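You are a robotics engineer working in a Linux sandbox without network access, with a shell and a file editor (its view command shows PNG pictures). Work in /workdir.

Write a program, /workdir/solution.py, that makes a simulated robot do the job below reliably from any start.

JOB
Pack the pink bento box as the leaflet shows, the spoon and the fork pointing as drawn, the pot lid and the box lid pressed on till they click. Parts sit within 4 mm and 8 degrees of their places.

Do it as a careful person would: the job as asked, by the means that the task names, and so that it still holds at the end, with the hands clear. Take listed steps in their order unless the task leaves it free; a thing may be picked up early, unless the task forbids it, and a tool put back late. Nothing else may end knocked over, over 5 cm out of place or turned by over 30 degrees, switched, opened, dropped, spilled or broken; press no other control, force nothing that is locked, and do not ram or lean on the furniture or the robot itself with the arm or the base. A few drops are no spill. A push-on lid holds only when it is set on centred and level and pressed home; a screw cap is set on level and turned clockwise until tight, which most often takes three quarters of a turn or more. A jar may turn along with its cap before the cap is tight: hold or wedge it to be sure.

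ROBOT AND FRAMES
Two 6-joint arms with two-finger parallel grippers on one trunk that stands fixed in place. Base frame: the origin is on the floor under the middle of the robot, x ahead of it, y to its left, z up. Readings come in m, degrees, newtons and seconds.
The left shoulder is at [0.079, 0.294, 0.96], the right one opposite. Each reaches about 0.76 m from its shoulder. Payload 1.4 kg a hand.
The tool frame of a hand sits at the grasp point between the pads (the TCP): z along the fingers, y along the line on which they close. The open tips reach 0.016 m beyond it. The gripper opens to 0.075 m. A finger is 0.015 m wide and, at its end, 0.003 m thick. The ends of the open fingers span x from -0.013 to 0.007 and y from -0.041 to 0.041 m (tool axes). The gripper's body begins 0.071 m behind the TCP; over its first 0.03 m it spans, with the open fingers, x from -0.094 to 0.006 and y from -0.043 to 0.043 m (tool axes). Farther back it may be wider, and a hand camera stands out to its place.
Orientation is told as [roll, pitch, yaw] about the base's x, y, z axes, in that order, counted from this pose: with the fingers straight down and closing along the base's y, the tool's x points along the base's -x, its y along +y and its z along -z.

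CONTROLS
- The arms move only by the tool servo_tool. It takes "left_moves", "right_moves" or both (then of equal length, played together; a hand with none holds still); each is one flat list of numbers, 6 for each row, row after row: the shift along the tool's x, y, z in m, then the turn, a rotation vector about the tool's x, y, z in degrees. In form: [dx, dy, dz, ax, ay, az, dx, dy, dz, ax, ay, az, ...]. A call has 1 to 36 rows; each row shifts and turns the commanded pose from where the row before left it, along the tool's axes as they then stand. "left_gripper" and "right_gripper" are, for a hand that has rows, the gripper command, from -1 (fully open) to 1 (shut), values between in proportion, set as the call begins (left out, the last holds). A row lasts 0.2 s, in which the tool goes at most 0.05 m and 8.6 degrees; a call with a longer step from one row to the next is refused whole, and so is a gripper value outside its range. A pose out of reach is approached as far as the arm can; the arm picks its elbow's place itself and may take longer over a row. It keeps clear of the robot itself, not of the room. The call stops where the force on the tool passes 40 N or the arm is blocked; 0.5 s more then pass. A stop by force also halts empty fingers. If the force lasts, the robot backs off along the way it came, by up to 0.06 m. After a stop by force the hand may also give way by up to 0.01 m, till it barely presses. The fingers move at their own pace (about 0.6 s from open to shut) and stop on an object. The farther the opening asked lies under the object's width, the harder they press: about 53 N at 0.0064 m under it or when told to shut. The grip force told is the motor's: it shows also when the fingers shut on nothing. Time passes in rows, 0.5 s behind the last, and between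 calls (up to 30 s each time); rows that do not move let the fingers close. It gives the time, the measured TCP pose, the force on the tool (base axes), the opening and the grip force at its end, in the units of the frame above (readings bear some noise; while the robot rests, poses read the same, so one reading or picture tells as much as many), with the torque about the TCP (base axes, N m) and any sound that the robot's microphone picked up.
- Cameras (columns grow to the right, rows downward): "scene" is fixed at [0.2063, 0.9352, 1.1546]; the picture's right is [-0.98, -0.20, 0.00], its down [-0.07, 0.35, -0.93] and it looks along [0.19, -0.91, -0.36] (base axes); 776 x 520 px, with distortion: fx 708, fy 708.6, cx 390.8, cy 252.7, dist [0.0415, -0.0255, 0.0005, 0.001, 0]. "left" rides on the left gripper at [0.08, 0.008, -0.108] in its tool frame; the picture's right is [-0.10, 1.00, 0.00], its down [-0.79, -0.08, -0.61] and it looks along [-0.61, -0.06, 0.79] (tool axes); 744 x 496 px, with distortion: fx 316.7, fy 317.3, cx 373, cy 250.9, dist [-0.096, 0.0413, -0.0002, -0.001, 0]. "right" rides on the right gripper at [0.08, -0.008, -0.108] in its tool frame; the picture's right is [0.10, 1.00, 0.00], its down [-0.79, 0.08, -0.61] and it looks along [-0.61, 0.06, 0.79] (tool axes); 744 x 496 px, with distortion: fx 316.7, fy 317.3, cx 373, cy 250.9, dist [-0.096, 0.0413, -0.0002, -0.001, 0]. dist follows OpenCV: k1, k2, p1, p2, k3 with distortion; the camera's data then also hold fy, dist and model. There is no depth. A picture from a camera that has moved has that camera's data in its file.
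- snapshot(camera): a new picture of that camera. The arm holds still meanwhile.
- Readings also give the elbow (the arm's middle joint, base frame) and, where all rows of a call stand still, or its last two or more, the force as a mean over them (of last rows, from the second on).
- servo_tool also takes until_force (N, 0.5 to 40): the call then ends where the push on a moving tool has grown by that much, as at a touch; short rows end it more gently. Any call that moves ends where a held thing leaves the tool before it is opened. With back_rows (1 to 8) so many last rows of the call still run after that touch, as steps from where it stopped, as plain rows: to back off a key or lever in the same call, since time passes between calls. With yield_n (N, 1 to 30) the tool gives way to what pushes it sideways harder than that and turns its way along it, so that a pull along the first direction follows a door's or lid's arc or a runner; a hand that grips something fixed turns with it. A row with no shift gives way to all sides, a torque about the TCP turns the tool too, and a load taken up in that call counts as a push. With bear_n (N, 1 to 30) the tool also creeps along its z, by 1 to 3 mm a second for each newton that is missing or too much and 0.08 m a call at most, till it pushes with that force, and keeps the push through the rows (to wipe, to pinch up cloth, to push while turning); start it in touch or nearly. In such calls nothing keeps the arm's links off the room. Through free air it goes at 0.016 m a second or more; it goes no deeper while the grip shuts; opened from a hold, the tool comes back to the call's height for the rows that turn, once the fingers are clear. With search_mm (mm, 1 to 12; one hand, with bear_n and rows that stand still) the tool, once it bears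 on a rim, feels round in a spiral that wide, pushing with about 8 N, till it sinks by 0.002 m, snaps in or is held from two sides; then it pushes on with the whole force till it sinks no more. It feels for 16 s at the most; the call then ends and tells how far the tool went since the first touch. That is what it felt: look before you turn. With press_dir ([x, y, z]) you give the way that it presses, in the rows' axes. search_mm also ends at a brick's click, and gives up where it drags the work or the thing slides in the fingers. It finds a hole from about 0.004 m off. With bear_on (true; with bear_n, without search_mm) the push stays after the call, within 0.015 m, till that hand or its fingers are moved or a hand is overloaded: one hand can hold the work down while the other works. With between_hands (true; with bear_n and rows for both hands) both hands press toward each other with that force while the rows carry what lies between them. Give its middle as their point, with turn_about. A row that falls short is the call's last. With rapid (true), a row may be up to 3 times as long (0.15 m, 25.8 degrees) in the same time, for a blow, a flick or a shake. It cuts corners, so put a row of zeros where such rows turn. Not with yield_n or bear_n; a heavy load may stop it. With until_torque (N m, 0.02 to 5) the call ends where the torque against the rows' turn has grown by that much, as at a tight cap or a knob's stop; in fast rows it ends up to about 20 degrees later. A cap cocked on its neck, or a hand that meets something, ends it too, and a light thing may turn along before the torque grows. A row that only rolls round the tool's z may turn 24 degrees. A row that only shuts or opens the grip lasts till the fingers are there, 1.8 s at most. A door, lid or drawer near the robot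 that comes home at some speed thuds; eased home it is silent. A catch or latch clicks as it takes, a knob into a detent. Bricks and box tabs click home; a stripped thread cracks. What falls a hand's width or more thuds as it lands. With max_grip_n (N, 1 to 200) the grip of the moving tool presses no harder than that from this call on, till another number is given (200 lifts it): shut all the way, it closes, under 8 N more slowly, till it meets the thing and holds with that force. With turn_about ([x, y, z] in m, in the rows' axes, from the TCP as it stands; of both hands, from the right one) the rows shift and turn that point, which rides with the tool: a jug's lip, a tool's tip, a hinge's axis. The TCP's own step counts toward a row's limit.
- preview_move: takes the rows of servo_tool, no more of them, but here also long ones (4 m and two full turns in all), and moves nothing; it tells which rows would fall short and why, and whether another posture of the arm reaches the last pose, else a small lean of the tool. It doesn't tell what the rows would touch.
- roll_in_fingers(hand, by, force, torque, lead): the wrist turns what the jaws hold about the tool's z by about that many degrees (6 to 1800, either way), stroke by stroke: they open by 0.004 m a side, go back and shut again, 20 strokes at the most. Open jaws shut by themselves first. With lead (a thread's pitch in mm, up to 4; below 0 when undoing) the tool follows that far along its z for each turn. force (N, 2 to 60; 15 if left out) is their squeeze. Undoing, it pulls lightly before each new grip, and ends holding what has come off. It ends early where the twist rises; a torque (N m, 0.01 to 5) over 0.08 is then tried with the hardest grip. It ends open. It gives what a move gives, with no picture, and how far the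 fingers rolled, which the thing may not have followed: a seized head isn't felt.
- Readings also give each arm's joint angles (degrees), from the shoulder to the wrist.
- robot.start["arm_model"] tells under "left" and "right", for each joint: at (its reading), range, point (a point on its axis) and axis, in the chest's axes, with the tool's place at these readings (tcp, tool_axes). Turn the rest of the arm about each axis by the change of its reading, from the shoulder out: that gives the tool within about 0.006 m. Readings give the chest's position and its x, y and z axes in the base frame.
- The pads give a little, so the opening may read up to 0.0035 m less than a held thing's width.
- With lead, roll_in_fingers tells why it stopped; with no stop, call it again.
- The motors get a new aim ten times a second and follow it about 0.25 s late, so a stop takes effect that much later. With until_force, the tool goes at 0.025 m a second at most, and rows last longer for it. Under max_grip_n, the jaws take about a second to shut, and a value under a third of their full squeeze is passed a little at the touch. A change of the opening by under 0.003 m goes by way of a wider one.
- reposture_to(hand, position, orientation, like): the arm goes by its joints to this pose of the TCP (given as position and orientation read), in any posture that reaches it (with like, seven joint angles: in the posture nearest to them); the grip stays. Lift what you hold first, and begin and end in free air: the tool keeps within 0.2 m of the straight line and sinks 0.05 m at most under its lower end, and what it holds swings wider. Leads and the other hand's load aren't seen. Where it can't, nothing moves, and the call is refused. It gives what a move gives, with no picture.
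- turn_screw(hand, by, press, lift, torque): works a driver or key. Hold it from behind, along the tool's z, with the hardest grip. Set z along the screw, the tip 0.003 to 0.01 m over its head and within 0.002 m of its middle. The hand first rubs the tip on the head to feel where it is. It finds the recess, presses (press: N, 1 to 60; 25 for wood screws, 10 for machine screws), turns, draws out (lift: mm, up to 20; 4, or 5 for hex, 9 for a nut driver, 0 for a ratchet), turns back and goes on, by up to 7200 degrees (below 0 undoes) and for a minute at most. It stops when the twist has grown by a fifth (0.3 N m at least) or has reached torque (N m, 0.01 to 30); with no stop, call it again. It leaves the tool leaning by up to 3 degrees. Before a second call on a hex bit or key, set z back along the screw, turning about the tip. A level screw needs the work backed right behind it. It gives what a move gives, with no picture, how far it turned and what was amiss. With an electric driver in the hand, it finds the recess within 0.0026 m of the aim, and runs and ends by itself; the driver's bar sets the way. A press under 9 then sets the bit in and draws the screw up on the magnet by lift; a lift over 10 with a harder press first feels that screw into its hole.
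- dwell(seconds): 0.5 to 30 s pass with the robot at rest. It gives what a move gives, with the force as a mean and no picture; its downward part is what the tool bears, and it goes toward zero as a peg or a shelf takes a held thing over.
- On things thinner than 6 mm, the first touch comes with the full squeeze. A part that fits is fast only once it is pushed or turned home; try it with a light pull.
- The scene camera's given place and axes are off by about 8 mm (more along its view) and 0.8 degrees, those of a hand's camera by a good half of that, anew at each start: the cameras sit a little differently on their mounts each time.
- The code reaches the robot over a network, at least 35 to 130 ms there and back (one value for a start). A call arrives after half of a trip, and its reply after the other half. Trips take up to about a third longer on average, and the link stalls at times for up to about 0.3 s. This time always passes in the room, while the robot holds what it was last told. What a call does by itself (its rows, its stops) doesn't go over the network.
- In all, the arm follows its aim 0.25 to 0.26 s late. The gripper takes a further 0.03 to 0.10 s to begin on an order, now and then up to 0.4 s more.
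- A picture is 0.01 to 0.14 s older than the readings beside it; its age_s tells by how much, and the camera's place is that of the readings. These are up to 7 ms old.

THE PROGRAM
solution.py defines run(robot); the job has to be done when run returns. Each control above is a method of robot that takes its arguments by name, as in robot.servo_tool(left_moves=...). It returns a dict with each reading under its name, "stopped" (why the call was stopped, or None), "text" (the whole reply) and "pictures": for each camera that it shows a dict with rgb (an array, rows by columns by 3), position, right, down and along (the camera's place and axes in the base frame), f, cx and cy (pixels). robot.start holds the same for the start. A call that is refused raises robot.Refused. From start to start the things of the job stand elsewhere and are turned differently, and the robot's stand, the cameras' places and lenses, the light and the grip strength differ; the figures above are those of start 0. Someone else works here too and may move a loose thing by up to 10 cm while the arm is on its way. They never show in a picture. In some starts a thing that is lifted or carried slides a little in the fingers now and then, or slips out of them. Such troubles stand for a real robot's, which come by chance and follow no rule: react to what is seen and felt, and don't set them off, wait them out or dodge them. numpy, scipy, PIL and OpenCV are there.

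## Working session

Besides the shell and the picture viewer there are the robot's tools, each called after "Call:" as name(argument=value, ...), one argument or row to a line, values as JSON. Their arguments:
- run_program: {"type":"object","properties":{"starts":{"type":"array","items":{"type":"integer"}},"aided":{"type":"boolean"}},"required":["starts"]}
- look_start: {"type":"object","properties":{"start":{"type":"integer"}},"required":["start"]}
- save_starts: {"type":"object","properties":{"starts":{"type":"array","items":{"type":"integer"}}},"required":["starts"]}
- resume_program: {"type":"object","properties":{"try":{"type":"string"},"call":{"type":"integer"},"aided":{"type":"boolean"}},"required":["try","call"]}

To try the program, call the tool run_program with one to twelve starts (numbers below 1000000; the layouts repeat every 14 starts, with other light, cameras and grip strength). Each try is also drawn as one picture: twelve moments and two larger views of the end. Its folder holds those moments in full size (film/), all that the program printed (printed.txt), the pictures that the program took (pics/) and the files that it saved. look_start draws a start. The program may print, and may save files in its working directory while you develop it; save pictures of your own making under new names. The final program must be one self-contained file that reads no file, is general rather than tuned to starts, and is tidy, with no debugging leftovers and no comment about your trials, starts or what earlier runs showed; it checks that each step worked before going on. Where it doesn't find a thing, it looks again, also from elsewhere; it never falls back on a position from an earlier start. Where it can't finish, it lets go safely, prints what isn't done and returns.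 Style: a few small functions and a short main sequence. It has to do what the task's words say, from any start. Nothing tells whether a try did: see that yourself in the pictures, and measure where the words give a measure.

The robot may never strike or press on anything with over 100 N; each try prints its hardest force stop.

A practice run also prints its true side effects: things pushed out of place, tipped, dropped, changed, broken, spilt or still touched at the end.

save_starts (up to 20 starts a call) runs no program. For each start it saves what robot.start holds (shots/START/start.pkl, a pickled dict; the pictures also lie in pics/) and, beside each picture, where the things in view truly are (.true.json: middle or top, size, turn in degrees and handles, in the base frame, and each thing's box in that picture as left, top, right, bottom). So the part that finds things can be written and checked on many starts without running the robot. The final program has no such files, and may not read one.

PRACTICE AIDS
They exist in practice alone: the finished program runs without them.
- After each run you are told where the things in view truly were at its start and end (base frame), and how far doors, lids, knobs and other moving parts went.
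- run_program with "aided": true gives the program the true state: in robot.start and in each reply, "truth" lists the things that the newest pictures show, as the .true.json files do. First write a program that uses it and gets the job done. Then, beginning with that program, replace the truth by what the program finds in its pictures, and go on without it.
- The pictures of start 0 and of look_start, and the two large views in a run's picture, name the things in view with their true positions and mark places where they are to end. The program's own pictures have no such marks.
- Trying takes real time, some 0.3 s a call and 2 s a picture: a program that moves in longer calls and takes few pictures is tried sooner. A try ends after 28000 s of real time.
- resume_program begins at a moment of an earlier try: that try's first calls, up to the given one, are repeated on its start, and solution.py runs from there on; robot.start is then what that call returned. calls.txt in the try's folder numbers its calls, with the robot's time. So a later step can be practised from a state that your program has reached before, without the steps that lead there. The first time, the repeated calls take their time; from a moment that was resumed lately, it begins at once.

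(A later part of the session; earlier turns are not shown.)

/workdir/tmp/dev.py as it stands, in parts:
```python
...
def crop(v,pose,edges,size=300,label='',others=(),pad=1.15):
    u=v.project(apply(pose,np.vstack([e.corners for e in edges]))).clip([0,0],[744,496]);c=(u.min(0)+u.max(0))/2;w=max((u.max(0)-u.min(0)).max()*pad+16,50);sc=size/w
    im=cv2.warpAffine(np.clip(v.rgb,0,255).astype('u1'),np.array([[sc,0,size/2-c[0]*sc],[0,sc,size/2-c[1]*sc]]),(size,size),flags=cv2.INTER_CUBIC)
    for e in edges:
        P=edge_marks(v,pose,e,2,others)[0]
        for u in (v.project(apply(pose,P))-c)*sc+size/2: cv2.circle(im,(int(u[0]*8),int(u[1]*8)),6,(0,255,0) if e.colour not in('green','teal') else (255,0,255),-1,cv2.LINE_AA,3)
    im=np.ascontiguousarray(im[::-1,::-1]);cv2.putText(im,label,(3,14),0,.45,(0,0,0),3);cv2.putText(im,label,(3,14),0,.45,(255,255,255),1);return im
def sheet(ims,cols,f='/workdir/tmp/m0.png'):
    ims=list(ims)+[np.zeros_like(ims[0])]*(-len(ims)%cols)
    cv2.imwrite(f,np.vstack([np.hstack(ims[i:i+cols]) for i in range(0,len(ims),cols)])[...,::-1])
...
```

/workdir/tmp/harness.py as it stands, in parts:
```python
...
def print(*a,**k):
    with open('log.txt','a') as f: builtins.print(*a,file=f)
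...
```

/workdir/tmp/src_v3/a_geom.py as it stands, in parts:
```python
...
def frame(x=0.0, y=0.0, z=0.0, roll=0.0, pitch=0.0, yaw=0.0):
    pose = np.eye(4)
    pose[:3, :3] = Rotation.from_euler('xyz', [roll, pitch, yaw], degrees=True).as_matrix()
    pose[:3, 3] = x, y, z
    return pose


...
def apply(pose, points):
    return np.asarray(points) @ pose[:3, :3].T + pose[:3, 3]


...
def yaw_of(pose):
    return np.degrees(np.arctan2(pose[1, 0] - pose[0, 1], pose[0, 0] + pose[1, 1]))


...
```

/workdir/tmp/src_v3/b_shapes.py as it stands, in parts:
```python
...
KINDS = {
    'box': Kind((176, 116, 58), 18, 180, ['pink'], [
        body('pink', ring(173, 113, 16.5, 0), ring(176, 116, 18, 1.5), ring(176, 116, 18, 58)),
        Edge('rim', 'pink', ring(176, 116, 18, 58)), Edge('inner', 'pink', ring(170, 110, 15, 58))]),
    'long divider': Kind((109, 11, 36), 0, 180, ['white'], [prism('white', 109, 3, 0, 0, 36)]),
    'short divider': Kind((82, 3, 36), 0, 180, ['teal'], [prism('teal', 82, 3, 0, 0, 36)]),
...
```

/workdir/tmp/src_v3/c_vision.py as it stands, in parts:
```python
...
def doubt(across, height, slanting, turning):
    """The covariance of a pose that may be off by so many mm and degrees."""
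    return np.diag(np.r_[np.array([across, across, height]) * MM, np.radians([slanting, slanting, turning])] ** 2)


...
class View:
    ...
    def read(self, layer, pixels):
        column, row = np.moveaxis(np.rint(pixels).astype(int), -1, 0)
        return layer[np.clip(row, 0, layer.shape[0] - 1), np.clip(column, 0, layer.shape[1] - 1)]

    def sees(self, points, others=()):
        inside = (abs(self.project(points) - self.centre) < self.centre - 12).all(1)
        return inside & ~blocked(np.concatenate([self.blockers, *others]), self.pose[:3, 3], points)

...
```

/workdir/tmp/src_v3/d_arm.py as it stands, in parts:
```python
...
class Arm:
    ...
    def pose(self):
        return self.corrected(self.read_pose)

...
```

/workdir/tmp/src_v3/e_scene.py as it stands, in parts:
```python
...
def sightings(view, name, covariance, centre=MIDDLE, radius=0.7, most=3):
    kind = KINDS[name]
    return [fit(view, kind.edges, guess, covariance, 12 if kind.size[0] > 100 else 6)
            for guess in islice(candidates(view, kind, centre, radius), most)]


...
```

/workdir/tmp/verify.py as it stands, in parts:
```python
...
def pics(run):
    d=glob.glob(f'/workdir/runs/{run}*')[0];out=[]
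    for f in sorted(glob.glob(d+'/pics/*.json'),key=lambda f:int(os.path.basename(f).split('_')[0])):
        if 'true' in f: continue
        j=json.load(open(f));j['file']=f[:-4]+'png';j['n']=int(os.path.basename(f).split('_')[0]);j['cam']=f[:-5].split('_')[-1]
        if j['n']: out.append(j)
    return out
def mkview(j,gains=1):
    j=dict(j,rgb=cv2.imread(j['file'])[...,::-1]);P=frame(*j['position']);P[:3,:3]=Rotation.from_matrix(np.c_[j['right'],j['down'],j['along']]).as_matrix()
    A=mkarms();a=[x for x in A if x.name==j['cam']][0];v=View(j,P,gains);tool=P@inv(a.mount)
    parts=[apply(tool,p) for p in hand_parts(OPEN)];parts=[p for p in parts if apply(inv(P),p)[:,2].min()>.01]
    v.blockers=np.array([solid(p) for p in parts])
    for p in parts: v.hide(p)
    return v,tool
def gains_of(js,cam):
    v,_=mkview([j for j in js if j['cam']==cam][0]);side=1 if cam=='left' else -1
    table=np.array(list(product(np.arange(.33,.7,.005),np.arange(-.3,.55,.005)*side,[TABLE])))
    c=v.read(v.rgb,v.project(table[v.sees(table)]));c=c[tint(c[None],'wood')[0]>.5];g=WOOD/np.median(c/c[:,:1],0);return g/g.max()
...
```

```bash
cd /workdir/tmp; export OMP_NUM_THREADS=1 OPENBLAS_NUM_THREADS=1; cat src/e_scene.py; sed -n '1,/^def edge_marks/p' src/c_vision.py; cat > q54.py <<'E'
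exec(open('verify.py').read().split('def measure')[0])
js=pics('055_start92');G={c:gains_of(js,c) for c in('left','right')};print(G)
P=frame(.246,-.396,.745,yaw=-81);ims=[]
for j in js:
    if j['cam']!='right': continue
    v,tool=mkview(j,G['right']);pts=apply(P,np.vstack([e.corners for e in KINDS['fork'].edges]));s=v.sees(pts).mean()
    if s>.1:
        f=sightings(v,'fork',doubt(10,3,.7,6),most=3)
        print(j['n'],round(s,2),[(round(x.score,2),round(x.seen,2),(x.pose[:2,3]*1e3).round(),round(yaw_of(x.pose))) for x in f])
        ims.append(crop(v,P,KINDS['fork'].edges[:0] or KINDS['fork'].edges,300,str(j['n']),pad=1.6))
sheet(ims,5)
E
python q54.py
```

```text
# ---------------------------------------------------------------- calibration

# Where the left hand looks from (x, y, z, yaw, tilt); the right hand mirrors it
SURVEY = [(0.27, 0.36, 1.02, 10, 0), (0.45, 0.36, 1.03, 8, 20), (0.43, 0.17, 1.03, -25, 20),
          (0.53, 0.22, 0.91, -70, 20), (0.46, 0.08, 0.9, -55, 10), (0.39, 0.25, 1.0, -75, 10), (0.28, 0.15, 1.02, -35, 3)]
SECOND_SURVEY = [(0.33, 0.48, 0.95, 15, 10), (0.52, 0.48, 0.93, -10, 20), (0.54, 0.3, 0.92, 10, 20), (0.36, 0.25, 0.93, 0, 5),
                 (0.53, 0.12, 0.92, -10, 20), (0.26, 0.1, 0.93, -20, 0)]
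FINGER_OUTLINE = np.array([(7.25, 21.2, -45), (6.95, 7.44, -11.2), (6.8, 2.76, 16), (6.8, 0, 16), (-5.4, 0, 16),
                           (-31.1, 0.9, -14)]) * MM + [0, OPEN / 2, 0]
LANDMARKS = ['box', 'deck', 'lid', 'blue tray', 'yellow tray']
MIDDLE = np.array([0.5, 0.0, TABLE + 2 * MM])


def calibrate_camera(arm, shots):
    """Finds how the camera sits from the outlines of the open fingers, and its colour cast from the table."""
    picture = dict(shots[0].picture, rgb=np.mean([shot.picture['rgb'] for shot in shots], 0))
    edges = [Edge('border', 'dark', apply(inv(arm.mount), (FINGER_OUTLINE * [1, side, 1])[::side])) for side in (1, -1)]
    view = View(picture, np.eye(4), 150 / np.median(picture['rgb'].max(2)))
    fits = [fit(view, edges, frame(x, y), doubt(5, 5, 0.3, 0.3)) for x, y in product((-0.006, 0, 0.006), repeat=2)]
    arm.mount = arm.mount @ inv(max(fits, key=lambda f: f.score).pose)
    view = arm.view(shots[0])
    table = np.array(list(product(np.arange(0.33, 0.7, 0.005), np.arange(-0.3, 0.55, 0.005) * arm.side, [TABLE])))
    colours = view.read(view.rgb, view.project(table[view.sees(table)]))
    colours = colours[tint(colours[None], 'wood')[0] > 0.5]
    gains = WOOD / np.median(colours / colours[:, :1], 0)
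    arm.gains = gains / gains.max()


def quality(found):
    return found.score * min(found.seen / 0.8, 1)


def sightings(view, name, covariance, centre=MIDDLE, radius=0.7, most=3):
    kind = KINDS[name]
    return [fit(view, kind.edges, guess, covariance, 12 if kind.size[0] > 100 else 6)
            for guess in islice(candidates(view, kind, centre, radius), most)]


Sighting = namedtuple('Sighting', 'name pose arm read leverage relative weight')


def landmarks(shots):
    """For each large thing, the good fits that agree with each other."""
    seen = {}
    for shot in shots:
        arm, view, read = shot.arm, shot.arm.view(shot), shot.hands[shot.arm][0]
        for name in LANDMARKS:
            best = max(sightings(view, name, doubt(20, 15, 4, 8), most=2), key=quality, default=None)
            if best and quality(best) > 0.68 and best.seen > 0.6:
                weight = np.linalg.cholesky(inv(4 * best.covariance + doubt(1, 1, 0.25, 0.25))).T
                seen.setdefault(name, []).append(
                    Sighting(name, best.pose, arm, read, arm.leverage(read), inv(arm.corrected(read)) @ best.pose, weight))
    return {name: max(([b for b in group if norm((a.pose - b.pose)[:2, 3]) < 0.06
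                        and abs(wrap(yaw_of(a.pose) - yaw_of(b.pose), 180)) < 12] for a in group), key=len)
            for name, group in seen.items()}


def calibrate_arms(arms, shots):
    """Finds the joints' errors with which the large things lie level and alike in all pictures."""
    seen = landmarks(shots)

    def misfit(values):
        errors, misses = dict(zip(arms, values[:20].reshape(2, 10))), []
        for name, (x, y, turn) in zip(seen, values[20:].reshape(-1, 3)):
            pose = frame(x, y, TABLE + 4 * MM * (name in ('deck', 'lid')), yaw=np.degrees(turn))
            for _, _, arm, read, leverage, relative, weight in seen[name]:
                miss = inv(arm.corrected(read, leverage @ errors[arm]) @ relative) @ pose
                misses.append(weight @ step_of(miss if miss[0, 0] > 0 else miss @ frame(yaw=180)))
        misses = np.concatenate(misses)
        priors = [np.r_[error[:6] / np.radians([0.5, 0.5, 0.7, 4, 3, 3]), resting[arm] @ error / (2.5 * MM), 3 * error[9] / SAG - 3]
                  for arm, error in errors.items()]
        return np.concatenate([misses / (1 + (misses / 2) ** 2) ** 0.3, *priors])

    resting = {arm: arm.leverage(pointing(0.3, arm.base[1], 0.97, 0))[:3] for arm in arms}
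    places = [np.r_[group[0].pose[:2, 3], np.radians(yaw_of(group[0].pose))] for group in seen.values()]
    values = least_squares(misfit, np.concatenate([arm.errors for arm in arms] + places), x_scale=0.01, max_nfev=25).x
    for arm, errors in zip(arms, values[:20].reshape(2, 10)):
        arm.errors = errors


# ---------------------------------------------------------------- vision

Fit = namedtuple('Fit', 'pose score seen covariance')


def doubt(across, height, slanting, turning):
    """The covariance of a pose that may be off by so many mm and degrees."""
    return np.diag(np.r_[np.array([across, across, height]) * MM, np.radians([slanting, slanting, turning])] ** 2)


def tint(rgb, colour):
    """How well each pixel has the named colour, from 0 to 1."""
    hsv = cv2.cvtColor(np.clip(rgb / 255, 0, 1).astype('f4'), cv2.COLOR_RGB2HSV)
    values = (hsv[..., 0] + 60) % 360 - 60, hsv[..., 1], hsv[..., 2]
    result = 1
    for value, (low, high), soft in zip(values, COLOURS[colour], (4, 0.08, 0.06)):
        result = result * np.clip(np.minimum(value - low, high - value) / soft + 0.5, 0, 1)
    return result


class View:
    """A picture of a hand camera, with the camera's pose and the pixels that are hidden."""

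    def __init__(self, picture, pose, gains=1):
        self.rgb = (picture['rgb'] * gains).astype('f4')
        self.focal = np.array([picture['f'], picture['fy']])
        self.centre = np.array([picture['cx'], picture['cy']])
        self.dist = np.array(picture['dist'], float)
        self.pose = pose
        self.free = np.zeros(self.rgb.shape[:2], 'u1')
        self.free[4:-4, 4:-4] = 1
        self.blockers = np.zeros((0, 22, 4))

    def project(self, points):
        local = apply(inv(self.pose), points)
        xy = local[..., :2] / np.maximum(local[..., 2:], 1e-3)
        x, y = xy[..., 0], xy[..., 1]
        k1, k2, p1, p2, _ = self.dist
        r2 = np.minimum(x * x + y * y, 4)
        shear = 2 * np.clip(x * y, -2, 2)
        bent = xy * (1 + k1 * r2 + k2 * r2 * r2)[..., None] + np.stack(
            [p1 * shear + p2 * (r2 + 2 * np.minimum(x * x, 4)), p2 * shear + p1 * (r2 + 2 * np.minimum(y * y, 4))], -1)
        return np.clip(bent * self.focal + self.centre, -5000, 5000)

    def read(self, layer, pixels):
        column, row = np.moveaxis(np.rint(pixels).astype(int), -1, 0)
        return layer[np.clip(row, 0, layer.shape[0] - 1), np.clip(column, 0, layer.shape[1] - 1)]

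    def sees(self, points, others=()):
        inside = (abs(self.project(points) - self.centre) < self.centre - 12).all(1)
        return inside & ~blocked(np.concatenate([self.blockers, *others]), self.pose[:3, 3], points)

    def hide(self, corners):
        """Leaves what this convex body covers out of searches."""
        hull = cv2.convexHull(self.project(outline(corners, self.pose[:3, 3])[0]).astype('i4'))
        cv2.fillConvexPoly(self.free, hull, 0)
        cv2.polylines(self.free, [hull], True, 0, 7)


def trace(corners, eye, most=300):
    """Points along a closed line, evenly spaced as seen from the eye, and its direction there."""
    edges = np.roll(corners, -1, 0) - corners
    sight = unit(corners - eye)
    length = norm(np.roll(sight, -1, 0) - sight, axis=1) + 1e-9
    end = np.cumsum(length)
    count = int(np.clip(end[-1] / 0.008, 32, most))
    at = (np.arange(count) + 0.5) * end[-1] / count
    i = np.searchsorted(end, at)
    return corners[i] + edges[i] * (1 - (end[i] - at) / length[i])[:, None], unit(edges[i])


def outline(corners, eye, most=300):
    """The silhouette of a convex body, anticlockwise as seen from the eye."""
    ahead = unit(unit(corners - eye).mean(0))
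    side = unit(cross(ahead, np.array([0.31, 0.17, 0.93])))
    local = (corners - eye) @ np.c_[side, cross(side, ahead), ahead]
    flat = local[:, :2] / np.maximum(local[:, 2:], 1e-3)
    return trace(corners[cv2.convexHull(flat.astype('f4'), returnPoints=False).ravel()], eye, most)


def edge_marks(view, pose, edge, reach, others):
{'left': array([1.  , 0.98, 0.96]), 'right': array([1.  , 0.99, 0.96])}
23 1.0 [(0.32, 1.0, array([ 237., -385.]), 101), (0.42, 1.0, array([ 238., -399.]), -84), (0.49, 1.0, array([ 240., -420.]), 96)]
```

View /workdir/tmp/m0.png

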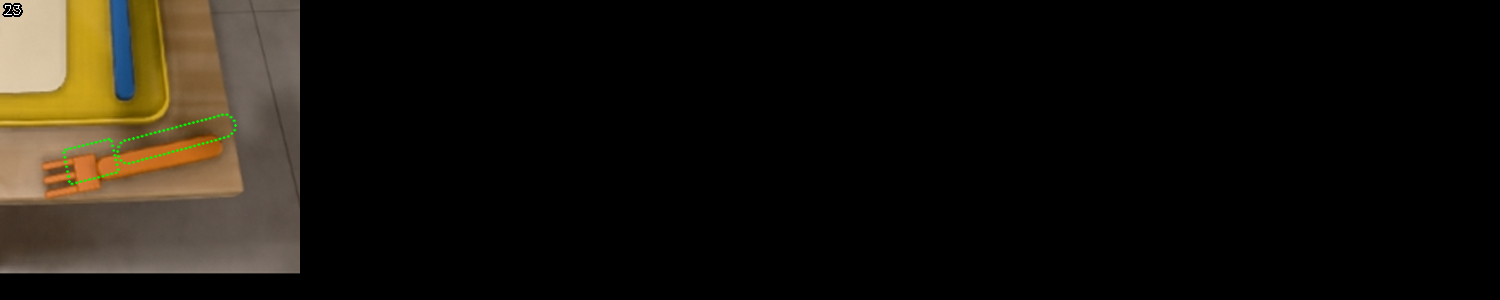

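```bash
cd /workdir/tmp; ls src; wc -l src/*; cat q54.py; cat src/b_shapes*
```

```text
a_geom.py
b2_arm.py
b_shapes.py
c_vision.py
d_arm.py
e2_scene.py
e_scene.py
f_plan.py
g_skills.py
h_main.py
  124 src/a_geom.py
   59 src/b2_arm.py
  111 src/b_shapes.py
  180 src/c_vision.py
  182 src/d_arm.py
  114 src/e2_scene.py
   80 src/e_scene.py
  141 src/f_plan.py
  367 src/g_skills.py
  176 src/h_main.py
 1534 total
exec(open('verify.py').read().split('def measure')[0])
js=pics('055_start92');G={c:gains_of(js,c) for c in('left','right')};print(G)
P=frame(.246,-.396,.745,yaw=-81);ims=[]
for j in js:
    if j['cam']!='right': continue
    v,tool=mkview(j,G['right']);pts=apply(P,np.vstack([e.corners for e in KINDS['fork'].edges]));s=v.sees(pts).mean()
    if s>.1:
        f=sightings(v,'fork',doubt(10,3,.7,6),most=3)
        print(j['n'],round(s,2),[(round(x.score,2),round(x.seen,2),(x.pose[:2,3]*1e3).round(),round(yaw_of(x.pose))) for x in f])
        ims.append(crop(v,P,KINDS['fork'].edges[:0] or KINDS['fork'].edges,300,str(j['n']),pad=1.6))
sheet(ims,5)


# ---------------------------------------------------------------- the things

ANY = (-999, 999)
COLOURS = {  # ranges of hue (degrees), saturation and value
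    'pink': ((-45, 12), (0.14, 9), (0.15, 9)),
    'teal': ((60, 196), (0.15, 9), (0.12, 9)),
    'blue': ((170, 250), (0.18, 9), (0.08, 9)),
    'green': ((52, 190), (0.3, 9), (0.07, 9)),
    'yellow': ((33, 64), (0.58, 9), (0.12, 9)),
    'lemon': ((37, 64), (0.62, 9), (0.12, 9)),
    'orange': ((17, 33.5), (0.8, 9), (0.2, 9)),
    'red': ((-30, 20), (0.62, 9), (0.12, 9)),
    'wood': ((16, 42), (0.2, 0.65), (0.3, 9)),
    'cream': (ANY, (-9, 0.4), (0.2, 9)),
    'pale': (ANY, (-9, 0.36), (0.16, 9)),
    'white': (ANY, (-9, 0.3), (0.22, 9)),
    'dark': (ANY, ANY, (-9, 0.32)),
    'black': (ANY, ANY, (-9, 0.2)),
    'any': (ANY, ANY, ANY),
}
WOOD = np.array([1.0, 0.797, 0.58])

# An edge is the 'outline' of a convex body, a given 'border' of a coloured patch,
# or the 'rim' or 'inner' edge of the top of a wall.
Edge = namedtuple('Edge', 'kind colour corners')
# size and corner radius in mm; period: the turn in degrees after which it looks the same
Kind = namedtuple('Kind', 'size corner period colours edges')


def body(colour, *rings):
    return Edge('outline', colour, np.vstack(rings))


def prism(colour, length, width, radius, low, high, x=0.0, bevel=0.0):
    return body(colour, *[ring(length - 2 * cut, width - 2 * cut, radius - cut, z, x) for cut, z in
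                          ((bevel, low), (0, low + bevel), (0, high - bevel), (bevel, high))])


SHEET = frame(x=-0.1255, roll=63) @ frame(y=0.1485)  # the leaflet's face, from under its last drawing
KINDS = {
    'box': Kind((176, 116, 58), 18, 180, ['pink'], [
        body('pink', ring(173, 113, 16.5, 0), ring(176, 116, 18, 1.5), ring(176, 116, 18, 58)),
        Edge('rim', 'pink', ring(176, 116, 18, 58)), Edge('inner', 'pink', ring(170, 110, 15, 58))]),
    'long divider': Kind((109, 11, 36), 0, 180, ['white'], [prism('white', 109, 3, 0, 0, 36)]),
    'short divider': Kind((82, 3, 36), 0, 180, ['teal'], [prism('teal', 82, 3, 0, 0, 36)]),
    'roll': Kind((34, 34, 28), 17, 0, ['black', 'white'], [
        prism('black', 34, 34, 17, 0, 28, bevel=0.5), Edge('border', 'white', disc(31, 28))]),
    'pot': Kind((32, 32, 21), 16, 0, ['white', 'black'], [
        prism('pale', 31.6, 31.6, 15.8, 0, 21, bevel=0.6), Edge('inner', 'pale', disc(26, 21)), Edge('inner', 'any', disc(31.2, 20.8))]),
    'cup': Kind((44, 44, 22), 22, 0, ['lemon'], [
        body('lemon', disc(35, 0), disc(43, 22)), Edge('inner', 'lemon', disc(39, 22))]),
    'pot lid': Kind((34, 34, 16), 17, 0, ['green'], [
        body('green', disc(23, 0), disc(33, 6), disc(33, 13.5), disc(29, 15.5))]),
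    'tomato': Kind((27, 27, 24), 13.5, 0, ['red'], [
        body('red', *[disc(27 * np.cos(a), 12 + 12.45 * np.sin(a)) for a in np.radians(np.arange(-75, 76, 15))])]),
    'deck': Kind((168, 108, 17), 14, 180, ['cream'], [body('cream', ring(168, 108, 14, 3))]),
    'fork': Kind((122, 22, 12), 7, 360, ['orange'], [
        prism('orange', 84.6, 13.5, 6.7, 0, 11.8, x=19.5, bevel=1.5), prism('orange', 33.5, 21, 0, 3, 8, x=-42.1)]),
    'spoon': Kind((123, 26, 12), 7, 360, ['blue'], [
        prism('blue', 86, 14, 7, 0, 11.6, x=18.3, bevel=1.5), body('blue', disc(25.5, 7.5) * [1.45, 1, 1] - [43 * MM, 0, 0])]),
    'lid': Kind((185, 125, 27), 22, 180, ['teal'], [
        body('teal', ring(184, 124, 22, 0), ring(184, 124, 22, 8.5), ring(176, 116, 18, 12.5)),
        body('white', ring(52, 16, 8, 12.5), ring(52, 16, 8, 25.3), ring(49, 13, 6.5, 26.8))]),
    'blue tray': Kind((260, 300, 14), 17, 180, ['blue'], [prism('blue', 260, 300, 17, 0, 13, bevel=1.5)]),
    'yellow tray': Kind((260, 300, 12), 17, 180, ['yellow'], [prism('yellow', 260, 300, 17, 0, 11.5, bevel=1.5)]),
    'leaflet': Kind((101, 32, 72), 0, 360, ['teal'], [body('teal', apply(SHEET, ring(101, 69.5, 12, 0, 125.5, -102)))]),
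}
SOLIDS = {name: [block(*kind.size[:2], kind.corner, 0, kind.size[2])] for name, kind in KINDS.items()} | {
    'box': walls(176, 116, 18, 3, 58),
    'long divider': [block(109, 3, 0, 0, 36), block(8, 11, 0, 0, 36)],
    'cup': walls(44, 44, 22, 2, 22),
    'deck': [block(168, 108, 14, 0, 3), block(44, 6, 0, 0, 17),
             *[block(4, 3, 0, 0, 9, x, y) for x, y in product((-16, 16), (-39.5, -20.5, 20.5, 39.5))]],
    'fork': [block(86, 14, 7, 0, 12, x=18.3), block(37, 22, 0, 0, 8, x=-42.5)],
    'spoon': [block(86, 14, 7, 0, 12, x=18.3), block(37, 26, 12, 0, 8, x=-43)],
    'lid': [block(184, 124, 22, 0, 12.5), block(52, 16, 8, 0, 27)],
    'blue tray': walls(260, 300, 17, 5, 13) + [block(12, 12, 0, 0, 14, x * side, 115 * side)
                                               for x, side in product((-86, -16, 45, 94), (1, -1))],
    'yellow tray': walls(260, 300, 17, 5, 12),
    'leaflet': [block(420, 297, 0, -120, 0) @ inv(SHEET)],
}


class Thing:
    """A thing and its pose. What rests in the box moves with the box."""

    def __init__(self, name, pose):
        self.name, self.kind, self.box, self.place = name, KINDS[name], None, pose
        self.tried = []  # the tool poses at which a hand has reached for it
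        self.shifts = 0

    @property
    def pose(self):
        return self.box.pose @ self.place if self.box else self.place

    @pose.setter
    def pose(self, pose):
        self.place = inv(self.box.pose) @ pose if self.box else pose

    def rest_in(self, box):
        self.box, self.pose = box, self.pose

    def solids(self):
        return np.array(SOLIDS[self.name]) @ inv(self.pose)

    def corners(self):
        if self.name == 'leaflet':
            return apply(self.pose @ SHEET, ring(430, 300, 0, 0))
        return apply(self.pose, np.vstack([edge.corners for edge in self.kind.edges]))
```

```bash
cd /workdir/tmp; cat src/c_vision* src/e_scene* src/e2_scene*
```

```text
# ---------------------------------------------------------------- vision

Fit = namedtuple('Fit', 'pose score seen covariance')


def doubt(across, height, slanting, turning):
    """The covariance of a pose that may be off by so many mm and degrees."""
    return np.diag(np.r_[np.array([across, across, height]) * MM, np.radians([slanting, slanting, turning])] ** 2)


def tint(rgb, colour):
    """How well each pixel has the named colour, from 0 to 1."""
    hsv = cv2.cvtColor(np.clip(rgb / 255, 0, 1).astype('f4'), cv2.COLOR_RGB2HSV)
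    values = (hsv[..., 0] + 60) % 360 - 60, hsv[..., 1], hsv[..., 2]
    result = 1
    for value, (low, high), soft in zip(values, COLOURS[colour], (4, 0.08, 0.06)):
        result = result * np.clip(np.minimum(value - low, high - value) / soft + 0.5, 0, 1)
    return result


class View:
    """A picture of a hand camera, with the camera's pose and the pixels that are hidden."""

    def __init__(self, picture, pose, gains=1):
        self.rgb = (picture['rgb'] * gains).astype('f4')
        self.focal = np.array([picture['f'], picture['fy']])
        self.centre = np.array([picture['cx'], picture['cy']])
        self.dist = np.array(picture['dist'], float)
        self.pose = pose
        self.free = np.zeros(self.rgb.shape[:2], 'u1')
        self.free[4:-4, 4:-4] = 1
        self.blockers = np.zeros((0, 22, 4))

    def project(self, points):
        local = apply(inv(self.pose), points)
        xy = local[..., :2] / np.maximum(local[..., 2:], 1e-3)
        x, y = xy[..., 0], xy[..., 1]
        k1, k2, p1, p2, _ = self.dist
        r2 = np.minimum(x * x + y * y, 4)
        shear = 2 * np.clip(x * y, -2, 2)
        bent = xy * (1 + k1 * r2 + k2 * r2 * r2)[..., None] + np.stack(
            [p1 * shear + p2 * (r2 + 2 * np.minimum(x * x, 4)), p2 * shear + p1 * (r2 + 2 * np.minimum(y * y, 4))], -1)
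        return np.clip(bent * self.focal + self.centre, -5000, 5000)

    def read(self, layer, pixels):
        column, row = np.moveaxis(np.rint(pixels).astype(int), -1, 0)
        return layer[np.clip(row, 0, layer.shape[0] - 1), np.clip(column, 0, layer.shape[1] - 1)]

    def sees(self, points, others=()):
        inside = (abs(self.project(points) - self.centre) < self.centre - 12).all(1)
        return inside & ~blocked(np.concatenate([self.blockers, *others]), self.pose[:3, 3], points)

    def hide(self, corners):
        """Leaves what this convex body covers out of searches."""
        hull = cv2.convexHull(self.project(outline(corners, self.pose[:3, 3])[0]).astype('i4'))
        cv2.fillConvexPoly(self.free, hull, 0)
        cv2.polylines(self.free, [hull], True, 0, 7)


def trace(corners, eye, most=300):
    """Points along a closed line, evenly spaced as seen from the eye, and its direction there."""
    edges = np.roll(corners, -1, 0) - corners
    sight = unit(corners - eye)
    length = norm(np.roll(sight, -1, 0) - sight, axis=1) + 1e-9
    end = np.cumsum(length)
    count = int(np.clip(end[-1] / 0.008, 32, most))
    at = (np.arange(count) + 0.5) * end[-1] / count
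    i = np.searchsorted(end, at)
    return corners[i] + edges[i] * (1 - (end[i] - at) / length[i])[:, None], unit(edges[i])


def outline(corners, eye, most=300):
    """The silhouette of a convex body, anticlockwise as seen from the eye."""
    ahead = unit(unit(corners - eye).mean(0))
    side = unit(cross(ahead, np.array([0.31, 0.17, 0.93])))
    local = (corners - eye) @ np.c_[side, cross(side, ahead), ahead]
    flat = local[:, :2] / np.maximum(local[:, 2:], 1e-3)
    return trace(corners[cv2.convexHull(flat.astype('f4'), returnPoints=False).ravel()], eye, most)


def edge_marks(view, pose, edge, reach, others):
    """Scans across one edge of a model. Gives its points, their normals, and the marks on each scan."""
    eye = (inv(pose) @ view.pose)[:3, 3]
    points, along = (outline if edge.kind == 'outline' else trace)(edge.corners, eye)
    if edge.kind == 'rim':
        facing = (cross(along, UP) * unit(eye - points)).sum(1) > 0.12
        points, along = points[facing], along[facing]
    pixels = view.project(apply(pose, points))
    tangent = unit(view.project(apply(pose, points + 1e-4 * along)) - pixels)
    shown = view.sees(apply(pose, points), others)
    points, pixels, tangent = points[shown], pixels[shown], tangent[shown]
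    normal = tangent[:, ::-1] * [-1, 1]
    offset = np.arange(-reach - 2.5, reach + 2.6, 0.5)
    if not len(points):
        return points, normal, *np.zeros((2, 0, len(offset) - 10)), shown
    scan = pixels[:, None] + normal[:, None] * offset[:, None]
    rgb = sum(cv2.remap(view.rgb, (scan + k * tangent[:, None]).astype('f4'), None, cv2.INTER_CUBIC,
                        borderMode=cv2.BORDER_REPLICATE) for k in (-1, 0, 1)) / 3
    member = tint(rgb, edge.colour)
    inside, outside = member[:, 1:-9], member[:, 9:-1]
    light = (np.maximum(rgb, 0) / 255) ** 2.2
    change = (light[:, 2:] - light[:, :-2])[:, 3:-3]
    if edge.kind in ('outline', 'border'):
        steep, plausible = norm(change, axis=2), inside * (1 - 0.97 * outside)
    elif edge.kind == 'rim':
        steep, plausible = np.maximum(-change.sum(2), 0) / 1.7, 0.7 * inside * outside
    else:
        steep, plausible = norm(change, axis=2), 0.7 * outside
    before, peak, after = steep[:, :-2], steep[:, 1:-1], steep[:, 2:]
    faint = 0.055 * (abs(rgb).max(2)[:, 5:-5] / 255 + 0.17) ** 2.2
    weight = plausible * (peak >= before) * (peak > after) * peak ** 2 / (peak ** 2 + faint ** 2)
    place = offset[5:-5] + 0.25 * np.clip((before - after) / np.minimum(before - 2 * peak + after, -1e-9), -1, 1)
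    weight *= view.read(view.free, scan[:, 5:-5]) >= view.read(view.free, pixels)[:, None]
    return points, normal, place + (pixels * normal).sum(1)[:, None], weight, shown


def fit(view, edges, guess, covariance, reach=12, others=()):
    """Refines a pose till the model's edges lie on the picture's.

    The covariance is that of the guess, along and about its own axes; others are solids in the way.
    """
    prior = inv(covariance)
    pose = guess
    for span in [s for s in (48, 24, 24, 12, 12, 6, 3, 2) if s <= reach]:
        marks = [edge_marks(view, pose, e, span, others) for e in edges if span < 12 or e.kind in ('outline', 'border')]
        points, normal, place, weight, shown = map(np.concatenate, zip(*marks))
        if len(points) < 8:
            return Fit(guess, 0.0, 0.0, covariance)
        for blur in span * np.array([0.6, 0.45, 0.35, 0.3]):
            across = [(view.project(apply(pose, points + 1e-5 * d)) * normal).sum(1) for d in np.eye(4, 3, -1)]
            slope = (np.array(across[1:]) - across[0]).T / 1e-5
            jacobian = np.c_[slope, cross(points, slope)]
            miss = place - across[0][:, None]
            match = weight * np.exp(-0.5 * (miss / blur) ** 2)
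            share = match / (match.sum(1, keepdims=True) + 0.1) / (0.8 + 0.5 * blur) ** 2
            information = jacobian.T @ (jacobian * share.sum(1, keepdims=True)) + prior
            pull = jacobian.T @ (share * miss).sum(1) - prior @ step_of(inv(guess) @ pose)
            pose = pose @ motion(np.linalg.solve(information, pull))
    score = np.minimum((weight * np.exp(-0.5 * miss ** 2)).max(1) / 0.6, 1).mean()
    return Fit(pose, score, shown.mean(), inv(information))


def candidates(view, kind, centre, radius):
    """Upright poses near the centre where the thing's colour fills its footprint, the best first."""
    bodies = [edge.corners for edge in kind.edges if edge.colour == kind.edges[0].colour and edge.kind == 'outline']
    step = np.clip(kind.size[0] / 30, 2.5, 8) * MM
    half = int(kind.size[0] * 0.75 * MM / step) + 4
    radius += half * step
    x = np.arange(max(centre[0] - radius, WORK_AREA[0]), min(centre[0] + radius, WORK_AREA[1]), step)
    y = np.arange(max(centre[1] - radius, -WORK_AREA[2]), min(centre[1] + radius, WORK_AREA[2]), step)
    grid = np.stack(np.meshgrid(x, y, [centre[2]]), -1)[:, :, 0]
    layer = np.max([tint(view.rgb, colour) for colour in kind.colours], 0)
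    filled = shown = 1
    for height in (bodies[0][:, 2].min() + 4 * MM, bodies[0][:, 2].max() - 4 * MM):
        pixels = view.project(grid + UP * height).astype('f4')
        filled = np.minimum(filled, cv2.remap(layer, pixels, None, cv2.INTER_LINEAR))
        shown = np.minimum(shown, cv2.remap(view.free, pixels, None, cv2.INTER_NEAREST))
    left, top, columns, rows = cv2.boundingRect((cv2.blur(filled * shown, (3, 3)) > 0.25).astype('u1'))
    if not rows:
        return
    part = np.s_[max(top - half, 0):top + rows + half, max(left - half, 0):left + columns + half]
    grid, signed = grid[part], ((2 * filled - 1) * shown)[part].astype('f4')
    yaws, scores = np.arange(0, kind.period or 1, 6), []
    for yaw in yaws:
        shape = np.zeros((2 * half + 1,) * 2, 'u1')
        for corners in bodies:
            cells = apply(frame(yaw=yaw), corners)[:, :2] / step + half
            cv2.fillConvexPoly(shape, cv2.convexHull(np.rint(16 * cells).astype('i4')), 1, shift=4)
        inside = (shape - cv2.erode(shape, None, iterations=3)).astype('f4')
        outside = (cv2.dilate(shape, None, iterations=3) - cv2.dilate(shape, None)).astype('f4')
        scores.append(cv2.filter2D(signed, -1, inside / inside.sum() - outside / outside.sum(),
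                                   borderType=cv2.BORDER_CONSTANT) / 2)
    scores = np.array(scores) * (norm(grid - centre, axis=2) < radius - half * step)
    while scores.max() > 0.25:
        turn, row, column = np.unravel_index(scores.argmax(), scores.shape)
        yield frame(*grid[row, column], yaw=yaws[turn])
        near = norm(grid - grid[row, column], axis=2) < max(0.02, kind.size[0] * MM / 3)
        scores[(abs(wrap(yaws - yaws[turn])) < (90 if kind.period == 360 else 999))[:, None, None] & near] = 0


# ---------------------------------------------------------------- calibration

# Where the left hand looks from (x, y, z, yaw, tilt); the right hand mirrors it
SURVEY = [(0.27, 0.36, 1.02, 10, 0), (0.45, 0.36, 1.03, 8, 20), (0.43, 0.17, 1.03, -25, 20),
          (0.53, 0.22, 0.91, -70, 20), (0.46, 0.08, 0.9, -55, 10), (0.39, 0.25, 1.0, -75, 10), (0.28, 0.15, 1.02, -35, 3)]
SECOND_SURVEY = [(0.33, 0.48, 0.95, 15, 10), (0.52, 0.48, 0.93, -10, 20), (0.54, 0.3, 0.92, 10, 20), (0.36, 0.25, 0.93, 0, 5),
                 (0.53, 0.12, 0.92, -10, 20), (0.26, 0.1, 0.93, -20, 0)]
FINGER_OUTLINE = np.array([(7.25, 21.2, -45), (6.95, 7.44, -11.2), (6.8, 2.76, 16), (6.8, 0, 16), (-5.4, 0, 16),
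                           (-31.1, 0.9, -14)]) * MM + [0, OPEN / 2, 0]
LANDMARKS = ['box', 'deck', 'lid', 'blue tray', 'yellow tray']
MIDDLE = np.array([0.5, 0.0, TABLE + 2 * MM])


def calibrate_camera(arm, shots):
    """Finds how the camera sits from the outlines of the open fingers, and its colour cast from the table."""
    picture = dict(shots[0].picture, rgb=np.mean([shot.picture['rgb'] for shot in shots], 0))
    edges = [Edge('border', 'dark', apply(inv(arm.mount), (FINGER_OUTLINE * [1, side, 1])[::side])) for side in (1, -1)]
    view = View(picture, np.eye(4), 150 / np.median(picture['rgb'].max(2)))
    fits = [fit(view, edges, frame(x, y), doubt(5, 5, 0.3, 0.3)) for x, y in product((-0.006, 0, 0.006), repeat=2)]
    arm.mount = arm.mount @ inv(max(fits, key=lambda f: f.score).pose)
    view = arm.view(shots[0])
    table = np.array(list(product(np.arange(0.33, 0.7, 0.005), np.arange(-0.3, 0.55, 0.005) * arm.side, [TABLE])))
    colours = view.read(view.rgb, view.project(table[view.sees(table)]))
    colours = colours[tint(colours[None], 'wood')[0] > 0.5]
    gains = WOOD / np.median(colours / colours[:, :1], 0)
    arm.gains = gains / gains.max()


def quality(found):
    return found.score * min(found.seen / 0.8, 1)


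def sightings(view, name, covariance, centre=MIDDLE, radius=0.7, most=3):
    kind = KINDS[name]
    return [fit(view, kind.edges, guess, covariance, 12 if kind.size[0] > 100 else 6)
            for guess in islice(candidates(view, kind, centre, radius), most)]


Sighting = namedtuple('Sighting', 'name pose arm read leverage relative weight')


def landmarks(shots):
    """For each large thing, the good fits that agree with each other."""
    seen = {}
    for shot in shots:
        arm, view, read = shot.arm, shot.arm.view(shot), shot.hands[shot.arm][0]
        for name in LANDMARKS:
            best = max(sightings(view, name, doubt(20, 15, 4, 8), most=2), key=quality, default=None)
            if best and quality(best) > 0.68 and best.seen > 0.6:
                weight = np.linalg.cholesky(inv(4 * best.covariance + doubt(1, 1, 0.25, 0.25))).T
                seen.setdefault(name, []).append(
                    Sighting(name, best.pose, arm, read, arm.leverage(read), inv(arm.corrected(read)) @ best.pose, weight))
    return {name: max(([b for b in group if norm((a.pose - b.pose)[:2, 3]) < 0.06
                        and abs(wrap(yaw_of(a.pose) - yaw_of(b.pose), 180)) < 12] for a in group), key=len)
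            for name, group in seen.items()}


def calibrate_arms(arms, shots):
    """Finds the joints' errors with which the large things lie level and alike in all pictures."""
    seen = landmarks(shots)

    def misfit(values):
        errors, misses = dict(zip(arms, values[:20].reshape(2, 10))), []
        for name, (x, y, turn) in zip(seen, values[20:].reshape(-1, 3)):
            pose = frame(x, y, TABLE + 4 * MM * (name in ('deck', 'lid')), yaw=np.degrees(turn))
            for _, _, arm, read, leverage, relative, weight in seen[name]:
                miss = inv(arm.corrected(read, leverage @ errors[arm]) @ relative) @ pose
                misses.append(weight @ step_of(miss if miss[0, 0] > 0 else miss @ frame(yaw=180)))
        misses = np.concatenate(misses)
        priors = [np.r_[error[:6] / np.radians([0.5, 0.5, 0.7, 4, 3, 3]), resting[arm] @ error / (2.5 * MM), 3 * error[9] / SAG - 3]
                  for arm, error in errors.items()]
        return np.concatenate([misses / (1 + (misses / 2) ** 2) ** 0.3, *priors])

    resting = {arm: arm.leverage(pointing(0.3, arm.base[1], 0.97, 0))[:3] for arm in arms}
    places = [np.r_[group[0].pose[:2, 3], np.radians(yaw_of(group[0].pose))] for group in seen.values()]
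    values = least_squares(misfit, np.concatenate([arm.errors for arm in arms] + places), x_scale=0.01, max_nfev=25).x
    for arm, errors in zip(arms, values[:20].reshape(2, 10)):
        arm.errors = errors


# ---------------------------------------------------------------- the scene

SEARCH_ORDER = ['leaflet', 'blue tray', 'yellow tray', 'box', 'lid', 'deck', 'roll', 'tomato', 'cup', 'short divider',
                'pot lid', 'fork', 'spoon', 'pot', 'long divider']
FAR_AWAY = block(1, 1, 0, 0, 1)[None]


def bear_side(view, box, others):
    """Evidence that the bear, which is yellower than the box, is on the wall toward -y."""
    evidence = 0
    for turn in (0, 180):
        wall = box.pose @ frame(yaw=turn) @ frame(y=-0.058, z=0.028)
        eye = (inv(wall) @ view.pose)[:3, 3]
        spots = apply(wall, [(x + dx, 0, dz) for x in (0, -0.03, 0.03) for dx, dz in product((-0.004, 0, 0.004), repeat=2)])
        if -eye[1] > 0.15 * norm(eye) and view.sees(spots, [others]).all():
            red, green, blue = view.read(view.rgb, view.project(spots)).reshape(3, 9, 3).mean(1).T
            hue = 60 * (green - blue) / np.maximum(red - np.minimum(green, blue), 1)
            evidence += (-1 if turn else 1) * -eye[1] / norm(eye) ** 2 * np.clip(hue[0] - hue[1:].mean() - 6, -6, 6)
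    return evidence


class Scene:
    """The arms, and the things as they were last seen."""

    def __init__(self, robot):
        state = dict(robot.start)
        self.arms = left, right = [Arm(robot, name, state) for name in ('left', 'right')]
        left.other, right.other = right, left
        self.things = []
        self.packed = {}  # each thing's place in the box

    def named(self, name):
        return [thing for thing in self.things if thing.name == name]

    @property
    def box(self):
        return self.named('box')[0]

    @property
    def busy(self):
        """The arm that worked last, for the other one is parked higher."""
        return min(self.arms, key=lambda arm: arm.pose[2, 3])

    def solids(self, near, within, *but):
        """The solids of the things about a point."""
        return np.concatenate([FAR_AWAY] + [
            thing.solids() for thing in self.things if thing not in but and thing.box not in but and
            (thing.name == 'leaflet' or norm(thing.pose[:2, 3] - near[:2]) < within + thing.kind.size[0] * 0.8 * MM)])

    def vacant(self, pose, *but):
        trays = self.named('blue tray') + self.named('yellow tray')
        return gap(self.solids(pose[:3, 3], 0.1, *trays, *but), pose[None, :3, 3] + 3 * MM * UP)[0] > 4 * MM

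    def standing(self, pose):
        """The pose set upright on the table or on a tray."""
        on_tray = any((abs((inv(tray.pose) @ pose)[:2, 3]) < [0.13, 0.15]).all()
                      for tray in self.named('blue tray') + self.named('yellow tray'))
        return frame(*pose[:2, 3], TABLE + 4 * MM * on_tray, yaw=yaw_of(pose))

    def let_rest(self, thing):
        """Takes the thing to stand upright on whatever lies under it."""
        inside = thing is not self.box and (abs((inv(self.box.pose) @ thing.pose)[:2, 3]) < [0.085, 0.055]).all()
        thing.rest_in(self.box if inside else None)
        if inside:
            thing.place = frame(*thing.place[:2, 3], (43.5 if self.named('deck')[0] in self.packed else 4) * MM,
                                yaw=yaw_of(thing.place))
        else:
            thing.pose = self.standing(thing.pose)

    def tour(self, poses):
        shots = []
        for arm in self.arms:
            arm.other.park()
            for x, y, z, yaw, tilt in poses:
                arm.travel(pointing(x, y * arm.side, z, yaw * arm.side, tilt), opening=OPEN)
                shots.append(arm.shoot())
            arm.park()
        return shots

    def missing(self, name):
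        return (4 if name == 'roll' else 1) - len(self.named(name))

    def gather(self, views, name):
        """Adds the things of a kind that are still missing and that the pictures agree on."""
        missing = self.missing(name)
        found = [(quality(f) ** 4 / norm(f.pose[:3, 3] - view.pose[:3, 3]) ** 2, f) for view in views if missing
                 for f in sightings(view, name, doubt(10, 3, 0.7, 6), most=missing + 2) if quality(f) > 0.5]

        def support(pose):
            return [(weight, f.pose) for weight, f in found if norm(f.pose[:2, 3] - pose[:2, 3]) < 0.018
                    and abs(wrap(yaw_of(f.pose) - yaw_of(pose), KINDS[name].period or 1)) < 20]

        for _, best in sorted(found, key=lambda item: -item[0] - sum(weight for weight, _ in support(item[1].pose))):
            if missing and quality(best) > 0.6 and ('tray' in name or self.vacant(best.pose)):
                weights, poses = zip(*support(best.pose))
                pose = frame(*np.average(poses, 0, weights)[:3, 3], yaw=yaw_of(best.pose))
                self.things.append(Thing(name, self.standing(pose)))
                missing -= 1

    def take_stock(self, shots):
        views = [shot.arm.view(shot) for shot in shots]
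        for name in SEARCH_ORDER:
            self.gather(views, name)
            for thing, view in product(self.named(name), views):
                if name in ('leaflet', 'box', 'lid', 'deck', 'roll'):
                    view.hide(thing.corners())
        return views

    def orient_box(self, views):
        box = self.box
        if sum(bear_side(view, box, self.solids(box.pose[:3, 3], 0.2, box)) for view in views) < 0:
            box.pose = box.pose @ frame(yaw=180)
```

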